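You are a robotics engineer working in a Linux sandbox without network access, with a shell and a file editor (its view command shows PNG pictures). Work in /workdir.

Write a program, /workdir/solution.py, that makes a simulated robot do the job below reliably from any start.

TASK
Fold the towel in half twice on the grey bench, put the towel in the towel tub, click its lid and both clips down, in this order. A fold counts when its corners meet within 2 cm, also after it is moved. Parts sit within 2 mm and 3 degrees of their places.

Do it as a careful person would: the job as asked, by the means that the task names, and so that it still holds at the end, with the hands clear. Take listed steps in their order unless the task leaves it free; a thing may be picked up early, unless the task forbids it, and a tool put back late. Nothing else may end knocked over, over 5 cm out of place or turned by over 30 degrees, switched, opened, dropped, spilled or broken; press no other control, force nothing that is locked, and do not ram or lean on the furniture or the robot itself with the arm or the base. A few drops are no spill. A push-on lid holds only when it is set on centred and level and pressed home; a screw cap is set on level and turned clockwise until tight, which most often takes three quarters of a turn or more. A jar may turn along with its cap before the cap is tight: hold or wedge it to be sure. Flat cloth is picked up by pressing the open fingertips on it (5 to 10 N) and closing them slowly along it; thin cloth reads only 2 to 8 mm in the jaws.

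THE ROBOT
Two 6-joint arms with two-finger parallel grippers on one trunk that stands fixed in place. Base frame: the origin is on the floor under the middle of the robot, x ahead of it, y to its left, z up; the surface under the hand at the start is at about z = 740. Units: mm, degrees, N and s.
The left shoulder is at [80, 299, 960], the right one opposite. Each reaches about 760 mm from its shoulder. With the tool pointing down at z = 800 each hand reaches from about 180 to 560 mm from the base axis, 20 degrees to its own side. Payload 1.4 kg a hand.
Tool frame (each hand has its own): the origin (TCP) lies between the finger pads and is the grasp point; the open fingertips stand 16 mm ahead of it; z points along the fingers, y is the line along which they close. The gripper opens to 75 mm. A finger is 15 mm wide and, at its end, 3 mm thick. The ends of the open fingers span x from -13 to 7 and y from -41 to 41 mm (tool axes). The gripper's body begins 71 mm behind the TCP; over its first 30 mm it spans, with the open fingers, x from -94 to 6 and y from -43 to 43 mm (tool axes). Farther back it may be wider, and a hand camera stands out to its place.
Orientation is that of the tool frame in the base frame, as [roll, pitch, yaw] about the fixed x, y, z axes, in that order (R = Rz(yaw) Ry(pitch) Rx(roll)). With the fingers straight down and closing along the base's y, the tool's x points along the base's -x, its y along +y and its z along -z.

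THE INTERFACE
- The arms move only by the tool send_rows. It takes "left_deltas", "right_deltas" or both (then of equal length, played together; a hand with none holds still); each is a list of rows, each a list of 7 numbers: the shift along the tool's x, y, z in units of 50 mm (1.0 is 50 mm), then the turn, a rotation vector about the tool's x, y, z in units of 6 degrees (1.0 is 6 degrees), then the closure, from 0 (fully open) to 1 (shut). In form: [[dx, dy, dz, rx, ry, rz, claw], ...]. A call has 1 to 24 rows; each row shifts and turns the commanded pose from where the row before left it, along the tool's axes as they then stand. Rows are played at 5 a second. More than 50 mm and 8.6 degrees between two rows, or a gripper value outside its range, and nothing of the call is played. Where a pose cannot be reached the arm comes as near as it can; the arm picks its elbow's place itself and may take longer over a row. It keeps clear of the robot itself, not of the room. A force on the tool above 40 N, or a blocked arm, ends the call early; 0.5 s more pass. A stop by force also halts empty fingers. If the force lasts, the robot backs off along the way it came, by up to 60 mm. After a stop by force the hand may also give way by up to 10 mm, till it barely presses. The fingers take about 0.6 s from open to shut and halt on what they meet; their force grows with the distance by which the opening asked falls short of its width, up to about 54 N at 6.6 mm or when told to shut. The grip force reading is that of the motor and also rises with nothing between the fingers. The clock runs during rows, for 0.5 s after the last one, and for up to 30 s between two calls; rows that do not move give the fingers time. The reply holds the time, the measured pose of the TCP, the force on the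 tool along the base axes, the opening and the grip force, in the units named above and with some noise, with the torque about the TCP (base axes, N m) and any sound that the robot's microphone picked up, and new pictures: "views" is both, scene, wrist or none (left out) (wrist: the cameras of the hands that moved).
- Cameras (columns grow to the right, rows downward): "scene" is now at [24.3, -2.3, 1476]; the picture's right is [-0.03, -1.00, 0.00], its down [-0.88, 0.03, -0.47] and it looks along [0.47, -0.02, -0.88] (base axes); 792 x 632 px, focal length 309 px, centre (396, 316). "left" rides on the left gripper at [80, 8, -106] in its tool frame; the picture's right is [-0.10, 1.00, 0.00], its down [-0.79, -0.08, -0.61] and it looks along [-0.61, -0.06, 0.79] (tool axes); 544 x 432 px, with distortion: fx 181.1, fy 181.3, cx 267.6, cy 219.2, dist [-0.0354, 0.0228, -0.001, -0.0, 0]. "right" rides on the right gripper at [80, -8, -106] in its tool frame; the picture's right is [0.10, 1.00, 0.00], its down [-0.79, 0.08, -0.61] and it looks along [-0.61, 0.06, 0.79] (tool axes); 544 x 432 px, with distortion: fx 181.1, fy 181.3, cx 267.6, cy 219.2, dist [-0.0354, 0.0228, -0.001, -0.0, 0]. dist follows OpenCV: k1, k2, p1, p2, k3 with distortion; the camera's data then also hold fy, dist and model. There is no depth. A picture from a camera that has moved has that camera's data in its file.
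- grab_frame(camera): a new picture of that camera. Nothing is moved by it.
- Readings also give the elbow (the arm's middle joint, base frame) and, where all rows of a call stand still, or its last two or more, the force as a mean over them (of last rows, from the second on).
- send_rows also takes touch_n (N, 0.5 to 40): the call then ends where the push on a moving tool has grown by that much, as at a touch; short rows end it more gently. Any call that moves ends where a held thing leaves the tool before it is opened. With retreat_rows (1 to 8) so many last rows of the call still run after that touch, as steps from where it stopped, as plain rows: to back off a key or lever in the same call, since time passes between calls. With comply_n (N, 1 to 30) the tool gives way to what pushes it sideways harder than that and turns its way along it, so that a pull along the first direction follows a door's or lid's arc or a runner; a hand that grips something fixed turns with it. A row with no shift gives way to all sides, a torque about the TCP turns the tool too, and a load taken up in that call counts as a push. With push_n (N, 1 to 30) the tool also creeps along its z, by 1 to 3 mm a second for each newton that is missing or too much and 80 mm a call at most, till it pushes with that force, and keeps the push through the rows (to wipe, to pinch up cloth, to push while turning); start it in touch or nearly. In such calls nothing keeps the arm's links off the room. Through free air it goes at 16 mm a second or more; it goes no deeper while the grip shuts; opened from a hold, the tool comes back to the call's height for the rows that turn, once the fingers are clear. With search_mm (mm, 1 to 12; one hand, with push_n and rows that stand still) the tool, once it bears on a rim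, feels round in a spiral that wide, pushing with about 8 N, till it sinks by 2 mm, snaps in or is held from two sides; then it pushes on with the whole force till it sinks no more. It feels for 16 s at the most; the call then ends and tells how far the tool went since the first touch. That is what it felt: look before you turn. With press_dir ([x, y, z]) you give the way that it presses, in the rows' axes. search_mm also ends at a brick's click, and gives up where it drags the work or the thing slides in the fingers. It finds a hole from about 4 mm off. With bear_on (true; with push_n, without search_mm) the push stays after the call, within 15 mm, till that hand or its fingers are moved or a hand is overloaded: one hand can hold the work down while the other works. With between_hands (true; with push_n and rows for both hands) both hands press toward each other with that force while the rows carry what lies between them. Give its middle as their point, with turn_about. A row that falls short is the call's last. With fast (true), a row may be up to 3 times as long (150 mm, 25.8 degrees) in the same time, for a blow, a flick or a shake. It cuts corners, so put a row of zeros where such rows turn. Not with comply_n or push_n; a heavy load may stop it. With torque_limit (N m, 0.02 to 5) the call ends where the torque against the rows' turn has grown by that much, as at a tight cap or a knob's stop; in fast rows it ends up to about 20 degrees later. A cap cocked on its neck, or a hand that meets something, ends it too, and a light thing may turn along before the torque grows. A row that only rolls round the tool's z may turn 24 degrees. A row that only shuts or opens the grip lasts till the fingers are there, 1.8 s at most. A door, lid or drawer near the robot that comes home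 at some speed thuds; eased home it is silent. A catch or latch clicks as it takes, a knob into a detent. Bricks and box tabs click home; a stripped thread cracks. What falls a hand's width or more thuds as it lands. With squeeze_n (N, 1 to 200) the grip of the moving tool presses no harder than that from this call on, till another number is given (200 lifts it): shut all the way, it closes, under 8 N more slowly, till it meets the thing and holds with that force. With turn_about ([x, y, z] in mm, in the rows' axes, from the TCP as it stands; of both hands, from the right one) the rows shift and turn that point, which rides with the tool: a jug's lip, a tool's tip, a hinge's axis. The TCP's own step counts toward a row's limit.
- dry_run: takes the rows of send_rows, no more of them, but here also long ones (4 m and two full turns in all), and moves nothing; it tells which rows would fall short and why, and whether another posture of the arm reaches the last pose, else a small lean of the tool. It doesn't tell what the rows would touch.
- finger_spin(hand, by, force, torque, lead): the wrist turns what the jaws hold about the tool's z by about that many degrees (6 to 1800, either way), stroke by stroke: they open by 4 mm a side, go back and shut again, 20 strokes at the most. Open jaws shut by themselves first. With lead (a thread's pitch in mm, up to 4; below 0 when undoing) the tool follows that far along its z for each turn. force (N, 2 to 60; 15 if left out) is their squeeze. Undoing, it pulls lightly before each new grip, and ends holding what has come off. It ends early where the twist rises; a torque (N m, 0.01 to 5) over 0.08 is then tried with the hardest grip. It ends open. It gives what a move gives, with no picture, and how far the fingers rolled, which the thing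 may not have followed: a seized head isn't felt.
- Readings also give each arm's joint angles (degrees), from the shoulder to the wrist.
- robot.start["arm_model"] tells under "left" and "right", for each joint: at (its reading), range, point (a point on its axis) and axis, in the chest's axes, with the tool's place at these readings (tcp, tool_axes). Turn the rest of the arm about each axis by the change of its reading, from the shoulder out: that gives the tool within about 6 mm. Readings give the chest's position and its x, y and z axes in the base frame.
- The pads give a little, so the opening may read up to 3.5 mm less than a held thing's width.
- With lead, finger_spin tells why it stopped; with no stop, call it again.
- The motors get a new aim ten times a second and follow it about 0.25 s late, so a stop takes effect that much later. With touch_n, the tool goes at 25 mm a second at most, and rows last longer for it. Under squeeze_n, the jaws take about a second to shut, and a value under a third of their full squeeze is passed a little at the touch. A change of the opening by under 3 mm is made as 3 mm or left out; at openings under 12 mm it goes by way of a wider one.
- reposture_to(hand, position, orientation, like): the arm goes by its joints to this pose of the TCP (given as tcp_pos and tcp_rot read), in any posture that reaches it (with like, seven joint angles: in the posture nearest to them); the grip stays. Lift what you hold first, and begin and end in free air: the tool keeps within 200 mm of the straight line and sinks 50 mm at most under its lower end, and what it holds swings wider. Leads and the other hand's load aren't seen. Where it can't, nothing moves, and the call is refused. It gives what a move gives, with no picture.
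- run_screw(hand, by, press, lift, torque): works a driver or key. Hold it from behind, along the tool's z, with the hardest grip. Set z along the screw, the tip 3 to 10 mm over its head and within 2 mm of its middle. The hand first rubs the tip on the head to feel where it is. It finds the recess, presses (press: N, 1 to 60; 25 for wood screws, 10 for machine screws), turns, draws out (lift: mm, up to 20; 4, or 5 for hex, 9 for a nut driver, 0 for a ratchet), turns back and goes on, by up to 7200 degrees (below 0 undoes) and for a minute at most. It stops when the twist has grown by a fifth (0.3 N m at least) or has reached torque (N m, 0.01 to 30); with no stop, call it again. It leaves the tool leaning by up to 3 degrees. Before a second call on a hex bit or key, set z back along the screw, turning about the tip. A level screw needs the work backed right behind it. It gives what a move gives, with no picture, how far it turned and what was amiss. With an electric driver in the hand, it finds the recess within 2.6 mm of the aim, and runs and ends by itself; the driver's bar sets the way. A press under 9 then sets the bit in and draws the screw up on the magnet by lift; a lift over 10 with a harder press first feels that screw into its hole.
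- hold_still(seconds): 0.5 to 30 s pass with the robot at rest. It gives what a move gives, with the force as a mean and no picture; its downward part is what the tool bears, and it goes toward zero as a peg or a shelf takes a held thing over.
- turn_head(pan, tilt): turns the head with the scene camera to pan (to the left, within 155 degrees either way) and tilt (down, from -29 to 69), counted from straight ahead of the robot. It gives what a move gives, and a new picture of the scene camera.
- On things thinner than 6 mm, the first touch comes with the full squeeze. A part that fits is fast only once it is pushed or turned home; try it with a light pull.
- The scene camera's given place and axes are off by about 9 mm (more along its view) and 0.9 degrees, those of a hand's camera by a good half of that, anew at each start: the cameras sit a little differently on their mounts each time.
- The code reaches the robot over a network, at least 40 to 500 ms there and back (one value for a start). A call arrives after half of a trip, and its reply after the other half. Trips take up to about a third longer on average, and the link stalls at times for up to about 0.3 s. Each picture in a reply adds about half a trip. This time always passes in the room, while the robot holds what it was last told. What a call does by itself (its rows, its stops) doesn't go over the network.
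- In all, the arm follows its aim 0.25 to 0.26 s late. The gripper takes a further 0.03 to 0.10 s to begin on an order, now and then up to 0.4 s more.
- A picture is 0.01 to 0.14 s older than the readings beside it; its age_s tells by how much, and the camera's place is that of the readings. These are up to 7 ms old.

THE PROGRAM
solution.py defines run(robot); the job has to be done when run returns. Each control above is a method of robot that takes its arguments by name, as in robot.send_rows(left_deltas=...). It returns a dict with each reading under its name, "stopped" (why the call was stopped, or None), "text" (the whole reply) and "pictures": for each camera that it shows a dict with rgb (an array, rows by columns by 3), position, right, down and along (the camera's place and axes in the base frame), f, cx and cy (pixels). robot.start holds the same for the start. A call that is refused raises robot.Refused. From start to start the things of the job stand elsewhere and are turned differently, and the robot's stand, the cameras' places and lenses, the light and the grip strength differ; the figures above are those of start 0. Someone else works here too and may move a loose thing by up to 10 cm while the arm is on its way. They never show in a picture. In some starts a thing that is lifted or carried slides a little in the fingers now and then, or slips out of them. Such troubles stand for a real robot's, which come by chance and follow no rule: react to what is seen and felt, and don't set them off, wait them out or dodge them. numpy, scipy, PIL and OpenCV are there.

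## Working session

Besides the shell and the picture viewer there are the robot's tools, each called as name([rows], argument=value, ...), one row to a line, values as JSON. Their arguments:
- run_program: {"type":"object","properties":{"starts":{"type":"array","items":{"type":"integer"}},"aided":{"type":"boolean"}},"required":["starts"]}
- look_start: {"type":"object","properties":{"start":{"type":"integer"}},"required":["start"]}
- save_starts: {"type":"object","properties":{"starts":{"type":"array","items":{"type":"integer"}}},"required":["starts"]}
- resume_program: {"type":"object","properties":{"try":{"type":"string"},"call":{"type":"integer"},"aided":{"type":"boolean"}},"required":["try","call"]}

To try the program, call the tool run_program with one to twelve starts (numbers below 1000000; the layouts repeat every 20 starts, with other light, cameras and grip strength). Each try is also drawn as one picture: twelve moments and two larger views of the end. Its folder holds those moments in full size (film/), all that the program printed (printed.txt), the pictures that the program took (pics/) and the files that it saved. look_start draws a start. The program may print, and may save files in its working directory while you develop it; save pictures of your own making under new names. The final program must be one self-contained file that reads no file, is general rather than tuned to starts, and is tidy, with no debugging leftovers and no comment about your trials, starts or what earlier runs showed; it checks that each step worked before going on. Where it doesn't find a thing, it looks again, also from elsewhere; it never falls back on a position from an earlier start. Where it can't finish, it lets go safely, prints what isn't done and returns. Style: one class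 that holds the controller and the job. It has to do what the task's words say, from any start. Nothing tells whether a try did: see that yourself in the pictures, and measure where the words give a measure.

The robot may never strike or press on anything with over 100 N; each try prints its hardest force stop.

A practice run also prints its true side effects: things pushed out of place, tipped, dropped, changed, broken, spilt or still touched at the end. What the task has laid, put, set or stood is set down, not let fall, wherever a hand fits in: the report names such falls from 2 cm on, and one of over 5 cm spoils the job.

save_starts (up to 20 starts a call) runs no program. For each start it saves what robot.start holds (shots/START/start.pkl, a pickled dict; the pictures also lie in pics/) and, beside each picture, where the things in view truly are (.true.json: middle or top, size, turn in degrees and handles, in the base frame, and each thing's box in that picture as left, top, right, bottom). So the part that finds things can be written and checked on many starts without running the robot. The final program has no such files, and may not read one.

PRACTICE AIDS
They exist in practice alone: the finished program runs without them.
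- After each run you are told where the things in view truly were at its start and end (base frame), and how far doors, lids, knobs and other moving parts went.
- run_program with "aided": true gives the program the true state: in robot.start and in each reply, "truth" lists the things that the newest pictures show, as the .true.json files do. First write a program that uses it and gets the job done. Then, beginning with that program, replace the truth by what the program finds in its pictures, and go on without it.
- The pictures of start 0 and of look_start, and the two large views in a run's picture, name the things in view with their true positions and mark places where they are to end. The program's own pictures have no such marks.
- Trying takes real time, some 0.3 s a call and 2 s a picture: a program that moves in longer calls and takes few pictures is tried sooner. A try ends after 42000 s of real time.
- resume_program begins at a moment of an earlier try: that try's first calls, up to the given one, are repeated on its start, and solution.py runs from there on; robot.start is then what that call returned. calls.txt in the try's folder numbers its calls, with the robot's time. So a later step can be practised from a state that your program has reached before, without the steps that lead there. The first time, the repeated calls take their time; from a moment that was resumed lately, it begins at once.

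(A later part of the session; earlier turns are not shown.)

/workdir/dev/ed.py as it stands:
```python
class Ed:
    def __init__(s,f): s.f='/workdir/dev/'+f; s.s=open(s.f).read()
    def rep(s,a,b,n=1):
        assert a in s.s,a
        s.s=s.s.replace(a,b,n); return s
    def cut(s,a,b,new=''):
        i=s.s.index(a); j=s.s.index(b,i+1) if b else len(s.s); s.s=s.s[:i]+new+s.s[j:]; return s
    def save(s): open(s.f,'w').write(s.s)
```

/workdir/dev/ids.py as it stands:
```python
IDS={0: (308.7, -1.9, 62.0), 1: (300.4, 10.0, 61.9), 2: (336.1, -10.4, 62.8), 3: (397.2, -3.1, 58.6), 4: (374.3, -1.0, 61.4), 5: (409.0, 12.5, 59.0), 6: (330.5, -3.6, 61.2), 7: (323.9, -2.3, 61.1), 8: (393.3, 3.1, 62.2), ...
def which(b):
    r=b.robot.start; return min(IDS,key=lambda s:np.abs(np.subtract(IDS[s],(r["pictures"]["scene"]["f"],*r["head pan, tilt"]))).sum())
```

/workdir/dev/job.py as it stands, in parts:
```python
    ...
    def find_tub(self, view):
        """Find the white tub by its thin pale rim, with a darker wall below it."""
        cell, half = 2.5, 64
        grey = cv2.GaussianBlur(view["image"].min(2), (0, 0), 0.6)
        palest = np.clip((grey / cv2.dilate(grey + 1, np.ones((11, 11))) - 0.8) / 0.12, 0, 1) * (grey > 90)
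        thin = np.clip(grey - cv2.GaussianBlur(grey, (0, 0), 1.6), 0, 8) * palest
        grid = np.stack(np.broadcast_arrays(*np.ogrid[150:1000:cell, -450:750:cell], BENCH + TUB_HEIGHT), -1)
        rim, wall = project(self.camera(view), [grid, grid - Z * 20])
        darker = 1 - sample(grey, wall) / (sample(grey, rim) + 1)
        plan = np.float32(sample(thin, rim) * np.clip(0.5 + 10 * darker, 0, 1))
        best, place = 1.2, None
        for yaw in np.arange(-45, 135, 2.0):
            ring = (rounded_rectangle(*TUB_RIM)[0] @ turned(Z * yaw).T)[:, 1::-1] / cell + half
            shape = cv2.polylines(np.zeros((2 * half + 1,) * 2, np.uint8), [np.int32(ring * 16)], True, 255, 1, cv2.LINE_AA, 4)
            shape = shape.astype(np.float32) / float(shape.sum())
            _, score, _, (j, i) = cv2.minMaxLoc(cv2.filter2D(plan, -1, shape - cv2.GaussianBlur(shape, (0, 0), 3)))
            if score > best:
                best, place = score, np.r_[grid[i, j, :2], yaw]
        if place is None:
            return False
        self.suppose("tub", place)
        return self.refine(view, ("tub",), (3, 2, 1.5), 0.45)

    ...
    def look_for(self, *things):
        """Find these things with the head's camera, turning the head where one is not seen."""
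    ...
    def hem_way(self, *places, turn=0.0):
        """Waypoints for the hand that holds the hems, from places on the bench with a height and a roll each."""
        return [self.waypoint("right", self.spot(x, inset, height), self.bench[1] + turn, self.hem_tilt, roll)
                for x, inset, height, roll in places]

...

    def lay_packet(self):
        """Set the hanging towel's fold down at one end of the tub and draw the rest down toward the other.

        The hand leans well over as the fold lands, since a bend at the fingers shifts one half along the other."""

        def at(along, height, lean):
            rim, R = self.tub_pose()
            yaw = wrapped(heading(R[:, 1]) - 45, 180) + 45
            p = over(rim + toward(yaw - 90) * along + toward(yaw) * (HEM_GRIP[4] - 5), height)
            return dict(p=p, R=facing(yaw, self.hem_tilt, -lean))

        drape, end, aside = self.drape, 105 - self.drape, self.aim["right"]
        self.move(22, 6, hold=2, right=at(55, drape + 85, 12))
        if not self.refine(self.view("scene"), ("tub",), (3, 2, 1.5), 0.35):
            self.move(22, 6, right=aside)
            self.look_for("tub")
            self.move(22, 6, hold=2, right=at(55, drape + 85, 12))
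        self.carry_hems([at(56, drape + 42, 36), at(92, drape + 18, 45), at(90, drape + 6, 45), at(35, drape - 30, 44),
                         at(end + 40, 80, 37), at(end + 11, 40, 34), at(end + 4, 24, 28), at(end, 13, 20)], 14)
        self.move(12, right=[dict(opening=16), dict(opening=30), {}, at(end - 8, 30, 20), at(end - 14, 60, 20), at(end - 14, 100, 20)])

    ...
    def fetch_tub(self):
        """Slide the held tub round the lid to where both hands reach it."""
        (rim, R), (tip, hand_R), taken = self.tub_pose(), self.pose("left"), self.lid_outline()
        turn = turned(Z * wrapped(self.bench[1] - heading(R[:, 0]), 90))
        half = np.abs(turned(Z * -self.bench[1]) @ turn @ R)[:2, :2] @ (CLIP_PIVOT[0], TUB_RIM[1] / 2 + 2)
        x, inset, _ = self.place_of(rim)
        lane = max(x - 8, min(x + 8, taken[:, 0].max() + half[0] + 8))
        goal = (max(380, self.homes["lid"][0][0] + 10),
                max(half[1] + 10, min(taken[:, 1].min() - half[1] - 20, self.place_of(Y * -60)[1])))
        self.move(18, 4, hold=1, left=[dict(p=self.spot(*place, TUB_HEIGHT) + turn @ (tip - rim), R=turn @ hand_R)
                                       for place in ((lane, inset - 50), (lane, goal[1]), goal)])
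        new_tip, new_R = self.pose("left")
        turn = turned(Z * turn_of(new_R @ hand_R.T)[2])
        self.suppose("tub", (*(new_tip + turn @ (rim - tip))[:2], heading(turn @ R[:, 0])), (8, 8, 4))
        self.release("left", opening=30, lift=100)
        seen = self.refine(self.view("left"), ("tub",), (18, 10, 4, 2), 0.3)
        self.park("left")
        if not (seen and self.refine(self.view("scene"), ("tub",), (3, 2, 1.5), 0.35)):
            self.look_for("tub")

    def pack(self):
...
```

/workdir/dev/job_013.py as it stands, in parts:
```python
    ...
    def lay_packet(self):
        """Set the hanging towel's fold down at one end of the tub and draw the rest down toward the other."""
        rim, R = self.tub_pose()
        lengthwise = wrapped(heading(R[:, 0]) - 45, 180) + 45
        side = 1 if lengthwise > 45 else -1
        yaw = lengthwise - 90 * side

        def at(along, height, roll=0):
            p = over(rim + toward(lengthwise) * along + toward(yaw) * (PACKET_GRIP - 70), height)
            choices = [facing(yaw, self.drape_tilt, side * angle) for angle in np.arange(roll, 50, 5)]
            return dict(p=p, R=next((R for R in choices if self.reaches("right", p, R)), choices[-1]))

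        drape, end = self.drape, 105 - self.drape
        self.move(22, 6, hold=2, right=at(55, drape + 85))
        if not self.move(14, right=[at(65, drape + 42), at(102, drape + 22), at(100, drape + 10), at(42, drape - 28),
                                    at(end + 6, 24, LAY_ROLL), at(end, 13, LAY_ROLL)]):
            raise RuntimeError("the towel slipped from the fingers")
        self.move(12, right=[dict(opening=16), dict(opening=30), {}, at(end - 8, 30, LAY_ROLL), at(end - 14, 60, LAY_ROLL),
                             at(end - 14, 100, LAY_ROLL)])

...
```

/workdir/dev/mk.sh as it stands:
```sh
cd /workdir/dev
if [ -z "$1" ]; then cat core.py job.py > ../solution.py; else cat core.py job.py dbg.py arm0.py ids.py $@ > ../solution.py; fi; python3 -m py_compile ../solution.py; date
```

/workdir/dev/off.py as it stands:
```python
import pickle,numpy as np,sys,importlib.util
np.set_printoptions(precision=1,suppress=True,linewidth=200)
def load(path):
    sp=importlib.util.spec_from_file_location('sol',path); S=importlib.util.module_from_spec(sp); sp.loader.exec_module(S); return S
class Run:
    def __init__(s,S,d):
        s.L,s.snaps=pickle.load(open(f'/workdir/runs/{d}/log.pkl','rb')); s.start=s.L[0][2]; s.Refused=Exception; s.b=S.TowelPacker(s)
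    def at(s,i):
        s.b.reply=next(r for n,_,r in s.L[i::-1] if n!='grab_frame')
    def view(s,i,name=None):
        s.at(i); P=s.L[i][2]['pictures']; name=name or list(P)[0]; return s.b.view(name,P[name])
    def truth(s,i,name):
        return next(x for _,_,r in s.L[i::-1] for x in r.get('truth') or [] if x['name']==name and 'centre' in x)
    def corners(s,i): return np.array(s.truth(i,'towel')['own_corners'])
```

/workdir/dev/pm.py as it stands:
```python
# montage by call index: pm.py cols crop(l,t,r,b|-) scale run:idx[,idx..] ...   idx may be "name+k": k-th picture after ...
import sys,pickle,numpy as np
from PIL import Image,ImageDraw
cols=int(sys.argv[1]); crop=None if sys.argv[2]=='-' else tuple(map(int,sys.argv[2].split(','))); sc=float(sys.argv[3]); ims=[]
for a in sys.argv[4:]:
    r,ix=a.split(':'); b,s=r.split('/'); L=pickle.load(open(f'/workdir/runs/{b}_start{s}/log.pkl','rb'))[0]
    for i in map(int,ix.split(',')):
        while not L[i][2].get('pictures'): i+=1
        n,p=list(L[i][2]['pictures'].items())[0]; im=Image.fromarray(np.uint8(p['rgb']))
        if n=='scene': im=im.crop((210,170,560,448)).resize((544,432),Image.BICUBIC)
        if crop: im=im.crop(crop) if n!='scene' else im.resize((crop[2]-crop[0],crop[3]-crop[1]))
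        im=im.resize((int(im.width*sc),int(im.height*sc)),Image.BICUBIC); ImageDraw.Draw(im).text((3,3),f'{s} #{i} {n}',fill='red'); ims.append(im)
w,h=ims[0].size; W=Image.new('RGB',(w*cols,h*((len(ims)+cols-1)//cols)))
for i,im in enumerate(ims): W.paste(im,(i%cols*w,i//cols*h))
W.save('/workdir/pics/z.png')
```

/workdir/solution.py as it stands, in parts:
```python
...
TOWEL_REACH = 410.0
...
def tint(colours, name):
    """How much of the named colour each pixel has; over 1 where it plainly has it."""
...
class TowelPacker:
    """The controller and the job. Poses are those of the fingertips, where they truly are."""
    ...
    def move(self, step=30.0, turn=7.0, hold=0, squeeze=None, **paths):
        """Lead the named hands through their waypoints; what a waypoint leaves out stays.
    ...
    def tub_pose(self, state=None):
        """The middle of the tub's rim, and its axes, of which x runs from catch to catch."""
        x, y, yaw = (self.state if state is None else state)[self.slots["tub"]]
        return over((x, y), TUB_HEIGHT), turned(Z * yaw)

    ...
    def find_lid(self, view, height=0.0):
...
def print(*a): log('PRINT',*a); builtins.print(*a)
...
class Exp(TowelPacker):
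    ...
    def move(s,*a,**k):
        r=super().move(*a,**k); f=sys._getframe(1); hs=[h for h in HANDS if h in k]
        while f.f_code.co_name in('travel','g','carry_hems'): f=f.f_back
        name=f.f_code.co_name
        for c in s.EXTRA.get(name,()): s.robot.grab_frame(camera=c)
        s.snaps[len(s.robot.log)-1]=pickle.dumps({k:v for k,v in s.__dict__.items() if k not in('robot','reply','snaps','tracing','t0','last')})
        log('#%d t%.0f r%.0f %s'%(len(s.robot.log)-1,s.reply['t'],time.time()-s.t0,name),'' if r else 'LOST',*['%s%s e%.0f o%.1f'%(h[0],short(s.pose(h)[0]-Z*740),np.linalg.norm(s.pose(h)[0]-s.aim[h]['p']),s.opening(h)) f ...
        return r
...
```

View /workdir/pics/z.png

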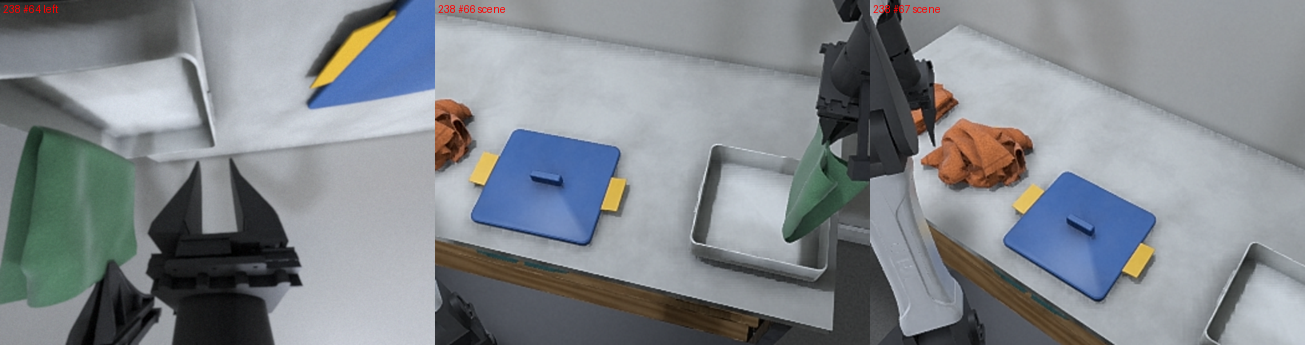

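```bash
cd /workdir/dev; python3 - <<'E'
from ed import Ed
e=Ed('job.py')
e.rep('''        """Find the white tub by its thin pale rim, with a darker wall below it."""
        cell, half = 2.5, 64
        grey = cv2.GaussianBlur(view["image"].min(2), (0, 0), 0.6)
        palest = np.clip((grey / cv2.dilate(grey + 1, np.ones((11, 11))) - 0.8) / 0.12, 0, 1) * (grey > 90)
''','''        """Find the white tub by its thin pale rim, with a darker wall below it; the lid's edge does not count."""
        cell, half = 2.5, 64
        grey = cv2.GaussianBlur(view["image"].min(2), (0, 0), 0.6)
        off_lid = cv2.dilate(tint(cv2.GaussianBlur(view["image"], (0, 0), 0.8), "blue"), np.ones((7, 7))) < 1
        palest = np.clip((grey / cv2.dilate(grey + 1, np.ones((11, 11))) - 0.8) / 0.12, 0, 1) * (grey > 90) * off_lid
''')
e.rep('''    def lay_packet(self):''','''    def look_past_packet(self):
        """Take the hanging towel aside, and find the tub anew."""
        self.move(22, 6, hold=1, right=self.hem_way((TOWEL_REACH, 0, self.drape + 85, 0)))
        self.look_for("tub")

    def lay_packet(self):''')
e.rep('''        drape, end, aside = self.drape, 105 - self.drape, self.aim["right"]
''','''        drape, end = self.drape, 105 - self.drape
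''').rep('''            self.move(22, 6, right=aside)
            self.look_for("tub")
''','''            self.look_past_packet()
''').rep('''(3, 2, 1.5), 0.35)):
            self.look_for("tub")
''','''(3, 2, 1.5), 0.35)):
            self.look_past_packet()
''').save()
E
sh mk.sh; cat > t1.py <<'E'
# find_tub on every scene picture with truth: old and new score, and error
import sys,glob,pickle,numpy as np,os
from off import *
os.system('cat core_052.py job_052.py > /tmp/old.py')
M={'old':load('/tmp/old.py'),'new':load('/workdir/solution.py')}; res={k:[] for k in M}
for d in sorted(glob.glob('/workdir/runs/052_start*')+glob.glob('/workdir/runs/048_start*')):
    R=Run(M['new'],d.split('/')[-1]); L=R.L
    for i,(n,k,r) in enumerate(L):
        if 'scene' not in (r.get('pictures') or {}) or i==0: continue
        T={x['name']:x for x in r['truth'] if 'centre' in x}
        if 'towel tub' not in T or T.get('blue tub lid',{'centre':[0,0,0]})['centre'][2]>770: continue
        o=[]
        for name,S in M.items():
            B=S.TowelPacker(R); B.__dict__.update(pickle.loads(R.snaps[max(j for j in R.snaps if j<=i)])); R.b=B
            sh=B.find_tub(R.view(i,'scene')); e=np.linalg.norm(B.tub_pose()[0][:2]-T['towel tub']['centre'][:2]); res[name].append((sh,e)); o+=[float(sh),e]
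        if not(o[0] and o[2]) or max(o[1],o[3])>25: print(d[-12:],i,np.round(o,2).tolist())
for k,v in res.items(): v=np.array(v,float); print(k,len(v),'found',(v[:,0]>0).sum(),'wrong',((v[:,0]>0)&(v[:,1]>30)).sum())
E
python3 t1.py; sed -n '/take_packet (/,/park/p;/lay_packet/p' ../runs/052_start227/log.txt | cut -c1-170 | uniq; grep -B1 -h "^#.*lay_packet" ../runs/052_start2{26,33,34}/log.txt | grep -v refine | cut -c1-150
```

```text
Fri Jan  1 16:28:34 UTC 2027
048_start202 2 [0.0, 464.01, 0.0, 464.01]
048_start203 2 [0.46, 520.14, 0.46, 520.14]
048_start205 2 [0.46, 376.95, 0.0, 615.37]
048_start205 72 [0.0, 221.85, 0.0, 221.85]
048_start208 2 [0.0, 519.75, 0.0, 519.75]
048_start215 68 [0.52, 64.8, 0.52, 64.8]
052_start224 2 [0.46, 469.61, 0.46, 469.61]
052_start225 72 [0.0, 371.34, 0.51, 55.5]
052_start233 2 [0.91, 25.68, 0.91, 25.68]
052_start233 71 [0.0, 349.2, 0.76, 10.39]
052_start233 74 [0.54, 57.16, 0.54, 57.16]
052_start238 66 [0.0, 390.93, 0.57, 4.94]
052_start238 67 [0.46, 397.12, 0.57, 3.92]
052_start238 68 [0.52, 390.34, 0.62, 3.56]
052_start238 71 [0.0, 214.46, 0.0, 214.46]
052_start238 74 [0.54, 390.12, 0.63, 2.58]
old 143 found 136 wrong 8
new 143 found 138 wrong 5
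    take_packet (156 15.0)
#63 t149 r382 fetch_tub  l(360 -21.4 40) e6 o2.6 | d 11 17 6 26 x20 c0(477 -259 996) c3(480 -264 993) top 997 tub(379 -120 769 0.00 0)
#64 t151 r390 release  l(355 -17.9 134) e4 o29.8 | 
    refine (left (tub) 0.80)(390 -122 -0.13)
#66 t156 r403 park  l(261 558 239) e2 o29.8 | 
#69 t160 r421 lay_packet  r(441 -112 240) e4 o4.8 | d 8 18 10 27 x23 c0(425 -54 998) c3(432 -48 994) top 998
#73 t167 r453 lay_packet  r(342 -106 16.4) e6 o5.3 | d 7 27 11 27 x28 c0(313 -53 772) c3(319 -46 766) top 781
#75 t171 r464 lay_packet  r(322 -112 96) e5 o30.2 | d 8 7 15 22 x21 c0(297 -53 749) c3(310 -45 750) top 764
#73 t167 r484 lay_packet  r(445 -90 241) e2 o4.8 | d 6 4 9 12 x12 c0(436 -39 1000) c3(441 -31 997) top 1000
#77 t174 r511 lay_packet  r(343 -91 17.3) e7 o4.8 | d 11 10 9 22 x15 c0(326 -41 774) c3(328 -32 773) top 778
#79 t178 r520 lay_packet  r(324 -93 98) e2 o29.8 | d 3 4 11 10 x10 c0(305 -42 748) c3(311 -33 751) top 770
--
#73 t185 r498 lay_packet  r(469 -57 243) e3 o4.7 | d 10 6 5 14 x15 c0(457 3.0 994) c3(460 7.0 995) top 996
#77 t193 r528 lay_packet  r(367 -48 21.3) e11 o4.9 | d 11 12 3 20 x13 c0(344 5.0 769) c3(345 8.0 769) top 776
#79 t197 r537 lay_packet  r(347 -53 98) e2 o29.9 | d 7 4 3 9 x9 c0(331 5.0 750) c3(332 7.0 752) top 758
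--
#74 t194 r541 lay_packet  r(461 -55 245) e4 o4.5 | d 5 12 8 21 x17 c0(453 -5.0 996) c3(458 1.0 994) top 999
#78 t203 r574 lay_packet  r(358 -54 19.3) e7 o4.8 | d 5 6 11 16 x16 c0(338 -8.0 768) c3(347 -2.0 772) top 773
#80 t208 r586 lay_packet  r(339 -56 99) e2 o29.7 | d 4 7 7 13 x11 c0(326 -7.0 749) c3(331 -1.0 750) top 760
```

```bash
cd /workdir/dev; head -6 ../runs/052_start224/log.txt | cut -c1-200; cat > t2.py <<'E'
import sys,glob,pickle,numpy as np,os
from off import *
S=load('/workdir/solution.py')
for d,i in(('052_start224',2),('048_start202',2),('048_start203',2),('048_start208',2),('048_start215',68),('052_start225',72),('052_start233',74)):
    R=Run(S,d); B=R.b; B.__dict__.update(pickle.loads(R.snaps[max(j for j in R.snaps if j<=i)])); v=R.view(i,'scene')
    sh=B.find_tub(v); a=B.state[B.slots['tub']].copy(); B.__dict__.update(pickle.loads(R.snaps[max(j for j in R.snaps if j<=i)]))
    B.find_lid(v); sh2=B.find_tub(v); print(d,sh,a,'after lid',sh2,B.state[B.slots['tub']],B.state[:6],R.truth(i,'towel tub')['centre'],R.truth(i,'blue tub lid')['centre'])
E
python3 t2.py; python3 pm.py 3 - 0.8 052/224:2 048/215:68 052/233:74
```

```text
#1 t4 r4 park  l(260 557 241) e3 o75.0 r(260 -562 239) e3 o75.0 | d 280 295 353 351 x456 c0(247 -332 743) c3(243 21.0 741) top 764 tub(599 161 769 96 0) lid(336 170 750 -86 0) clips 100 100
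    refine (scene (lid) 0.83)(357 169 -0.00 0.00 0.00 94)
    refine (scene (tub) 0.90)(612 158 97)
    refine (left (lid towel) 0.79)(352 174 -0.01 -0.00 0.01 94)
    refine (right (lid towel) 0.90)(350 172 -0.01 -0.00 0.01 93)
#3 t11 r11 hover  l(402 -23.0 53) e4 o38.0 r(400 -292 55) e4 o38.0 | 
052_start224 0.45535714285714285 [ 292.  -194.4   90. ] after lid 0.9017857142857143 [612.3 157.6  96.7] [ -0.2  -4.  -12.7  -0.1   0.1  -0.1] [599.0, 161.0, 769.0] [336.0, 170.0, 758.0]
048_start202 0 [ 282.5 -245.    91. ] after lid 0.875 [575.2 133.8  93.1] [  0.9  -2.3 -15.    0.8  -0.6   0.2] [569.0, 120.0, 769.0] [284.0, 181.0, 758.0]
048_start203 0.45535714285714285 [ 331.5 -255.6   -0.6] after lid 0.7589285714285714 [666.4 146.1  68. ] [  0.2  -2.6 -11.7   0.8  -0.   -0. ] [652.0, 154.0, 769.0] [389.0, 155.0, 758.0]
048_start208 0 [ 277.5 -140.    91. ] after lid 0.8392857142857143 [596.4 281.7  -1.1] [ -0.3  -3.  -13.7   0.6   0.4  -0.3] [602.0, 266.0, 769.0] [335.0, 210.0, 758.0]
048_start215 0.5178571428571429 [388.5 -96.1  -1.3] after lid 0.5178571428571429 [388.5 -96.1  -1.3] [-2.3 -2.4  9.2 -0.3  0.1  1.2] [453.0, -90.0, 769.0] [429.0, 185.0, 758.0]
052_start225 0.5089285714285714 [338.5 -61.5   0.6] after lid 0.7232142857142857 [396.1 -61.1   0.4] [ 3.5 -0.8 -1.2  0.4  0.8  0.2] [394.0, -60.0, 769.0] [380.0, 329.0, 758.0]
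052_start233 0.5446428571428571 [345.9 -64.7  -0.7] after lid 0.5535714285714286 [345.9 -65.   -0.7] [  9.8   2.5 -16.6  -0.6   0.5   0. ] [403.0, -63.0, 769.0] [387.0, 296.0, 758.0]
```

View /workdir/pics/z.png

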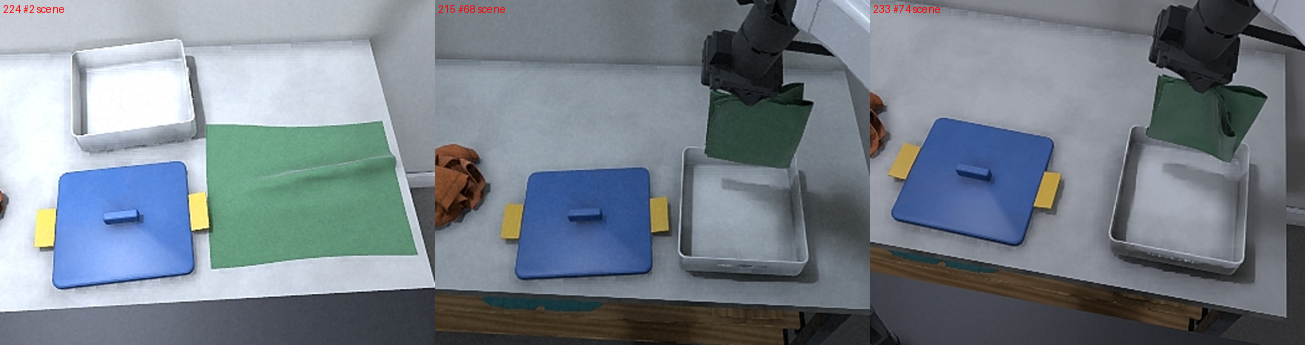

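```bash
cd /workdir/dev && ls && wc -l core.py job.py && cat t1.py && cat mk.sh
```

```text
a1.py
a10.py
a11.py
a2.py
a3.py
a4.py
a5.py
a6.py
a7.py
a8.py
a9.py
arm0.py
b1.py
b2.py
b3.py
b4.py
b5.py
base0.py
base1.py
bm.py
c.py
cl.py
clean_030.py
core.py
core_013.py
core_017.py
core_018.py
core_019.py
core_020.py
core_025.py
core_028.py
core_029.py
core_032.py
core_034.py
core_035.py
core_042.py
core_047.py
core_048.py
core_052.py
core_old.py
d1.py
d2.py
d3.py
dbg.py
e1.py
e2.py
e3.py
e4.py
e5.py
e6.py
e7.py
e8.py
e9.py
ed.py
exp.py
f1.py
f2.py
f3.py
f4.py
f5.py
f6.py
f7.py
fake.py
fb.py
g1.py
g2.py
g3.py
g4.py
g5.py
g6.py
go.sh
grip.pkl
h1.py
h2.py
ids.py
job.py
job_013.py
job_017.py
job_018.py
job_019.py
job_020.py
job_025.py
job_028.py
job_029.py
job_032.py
job_034.py
job_035.py
job_042.py
job_047.py
job_048.py
job_052.py
kin.py
lid.py
log.txt
m1.py
m2.py
m3.py
mk.sh
mock.py
mont.py
mv.py
mv2.py
n2.py
n3.py
n4.py
n5.py
n6.py
n7.py
n8.py
n9.py
off.py
p1.py
p2.py
p3.py
p4.py
pl.sh
pm.py
poses.pkl
pp.py
r1.py
rel.py
res.py
res2.py
sl.sh
sm.py
smoke.py
smoke2.py
st.py
t1.py
t2.py
t_f1.py
t_f2.py
t_l1.py
t_n1.py
t_n2.py
t_pat.py
t_taut.py
tw.sh
v1.py
v2.py
v3.py
v4.py
v5.py
v6.py
vis.py
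  594 core.py
  666 job.py
 1260 total
# find_tub on every scene picture with truth: old and new score, and error
import sys,glob,pickle,numpy as np,os
from off import *
os.system('cat core_052.py job_052.py > /tmp/old.py')
M={'old':load('/tmp/old.py'),'new':load('/workdir/solution.py')}; res={k:[] for k in M}
for d in sorted(glob.glob('/workdir/runs/052_start*')+glob.glob('/workdir/runs/048_start*')):
    R=Run(M['new'],d.split('/')[-1]); L=R.L
    for i,(n,k,r) in enumerate(L):
        if 'scene' not in (r.get('pictures') or {}) or i==0: continue
        T={x['name']:x for x in r['truth'] if 'centre' in x}
        if 'towel tub' not in T or T.get('blue tub lid',{'centre':[0,0,0]})['centre'][2]>770: continue
        o=[]
        for name,S in M.items():
            B=S.TowelPacker(R); B.__dict__.update(pickle.loads(R.snaps[max(j for j in R.snaps if j<=i)])); R.b=B
            sh=B.find_tub(R.view(i,'scene')); e=np.linalg.norm(B.tub_pose()[0][:2]-T['towel tub']['centre'][:2]); res[name].append((sh,e)); o+=[float(sh),e]
        if not(o[0] and o[2]) or max(o[1],o[3])>25: print(d[-12:],i,np.round(o,2).tolist())
for k,v in res.items(): v=np.array(v,float); print(k,len(v),'found',(v[:,0]>0).sum(),'wrong',((v[:,0]>0)&(v[:,1]>30)).sum())
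cd /workdir/dev
if [ -z "$1" ]; then cat core.py job.py > ../solution.py; else cat core.py job.py dbg.py arm0.py ids.py $@ > ../solution.py; fi; python3 -m py_compile ../solution.py; date
```

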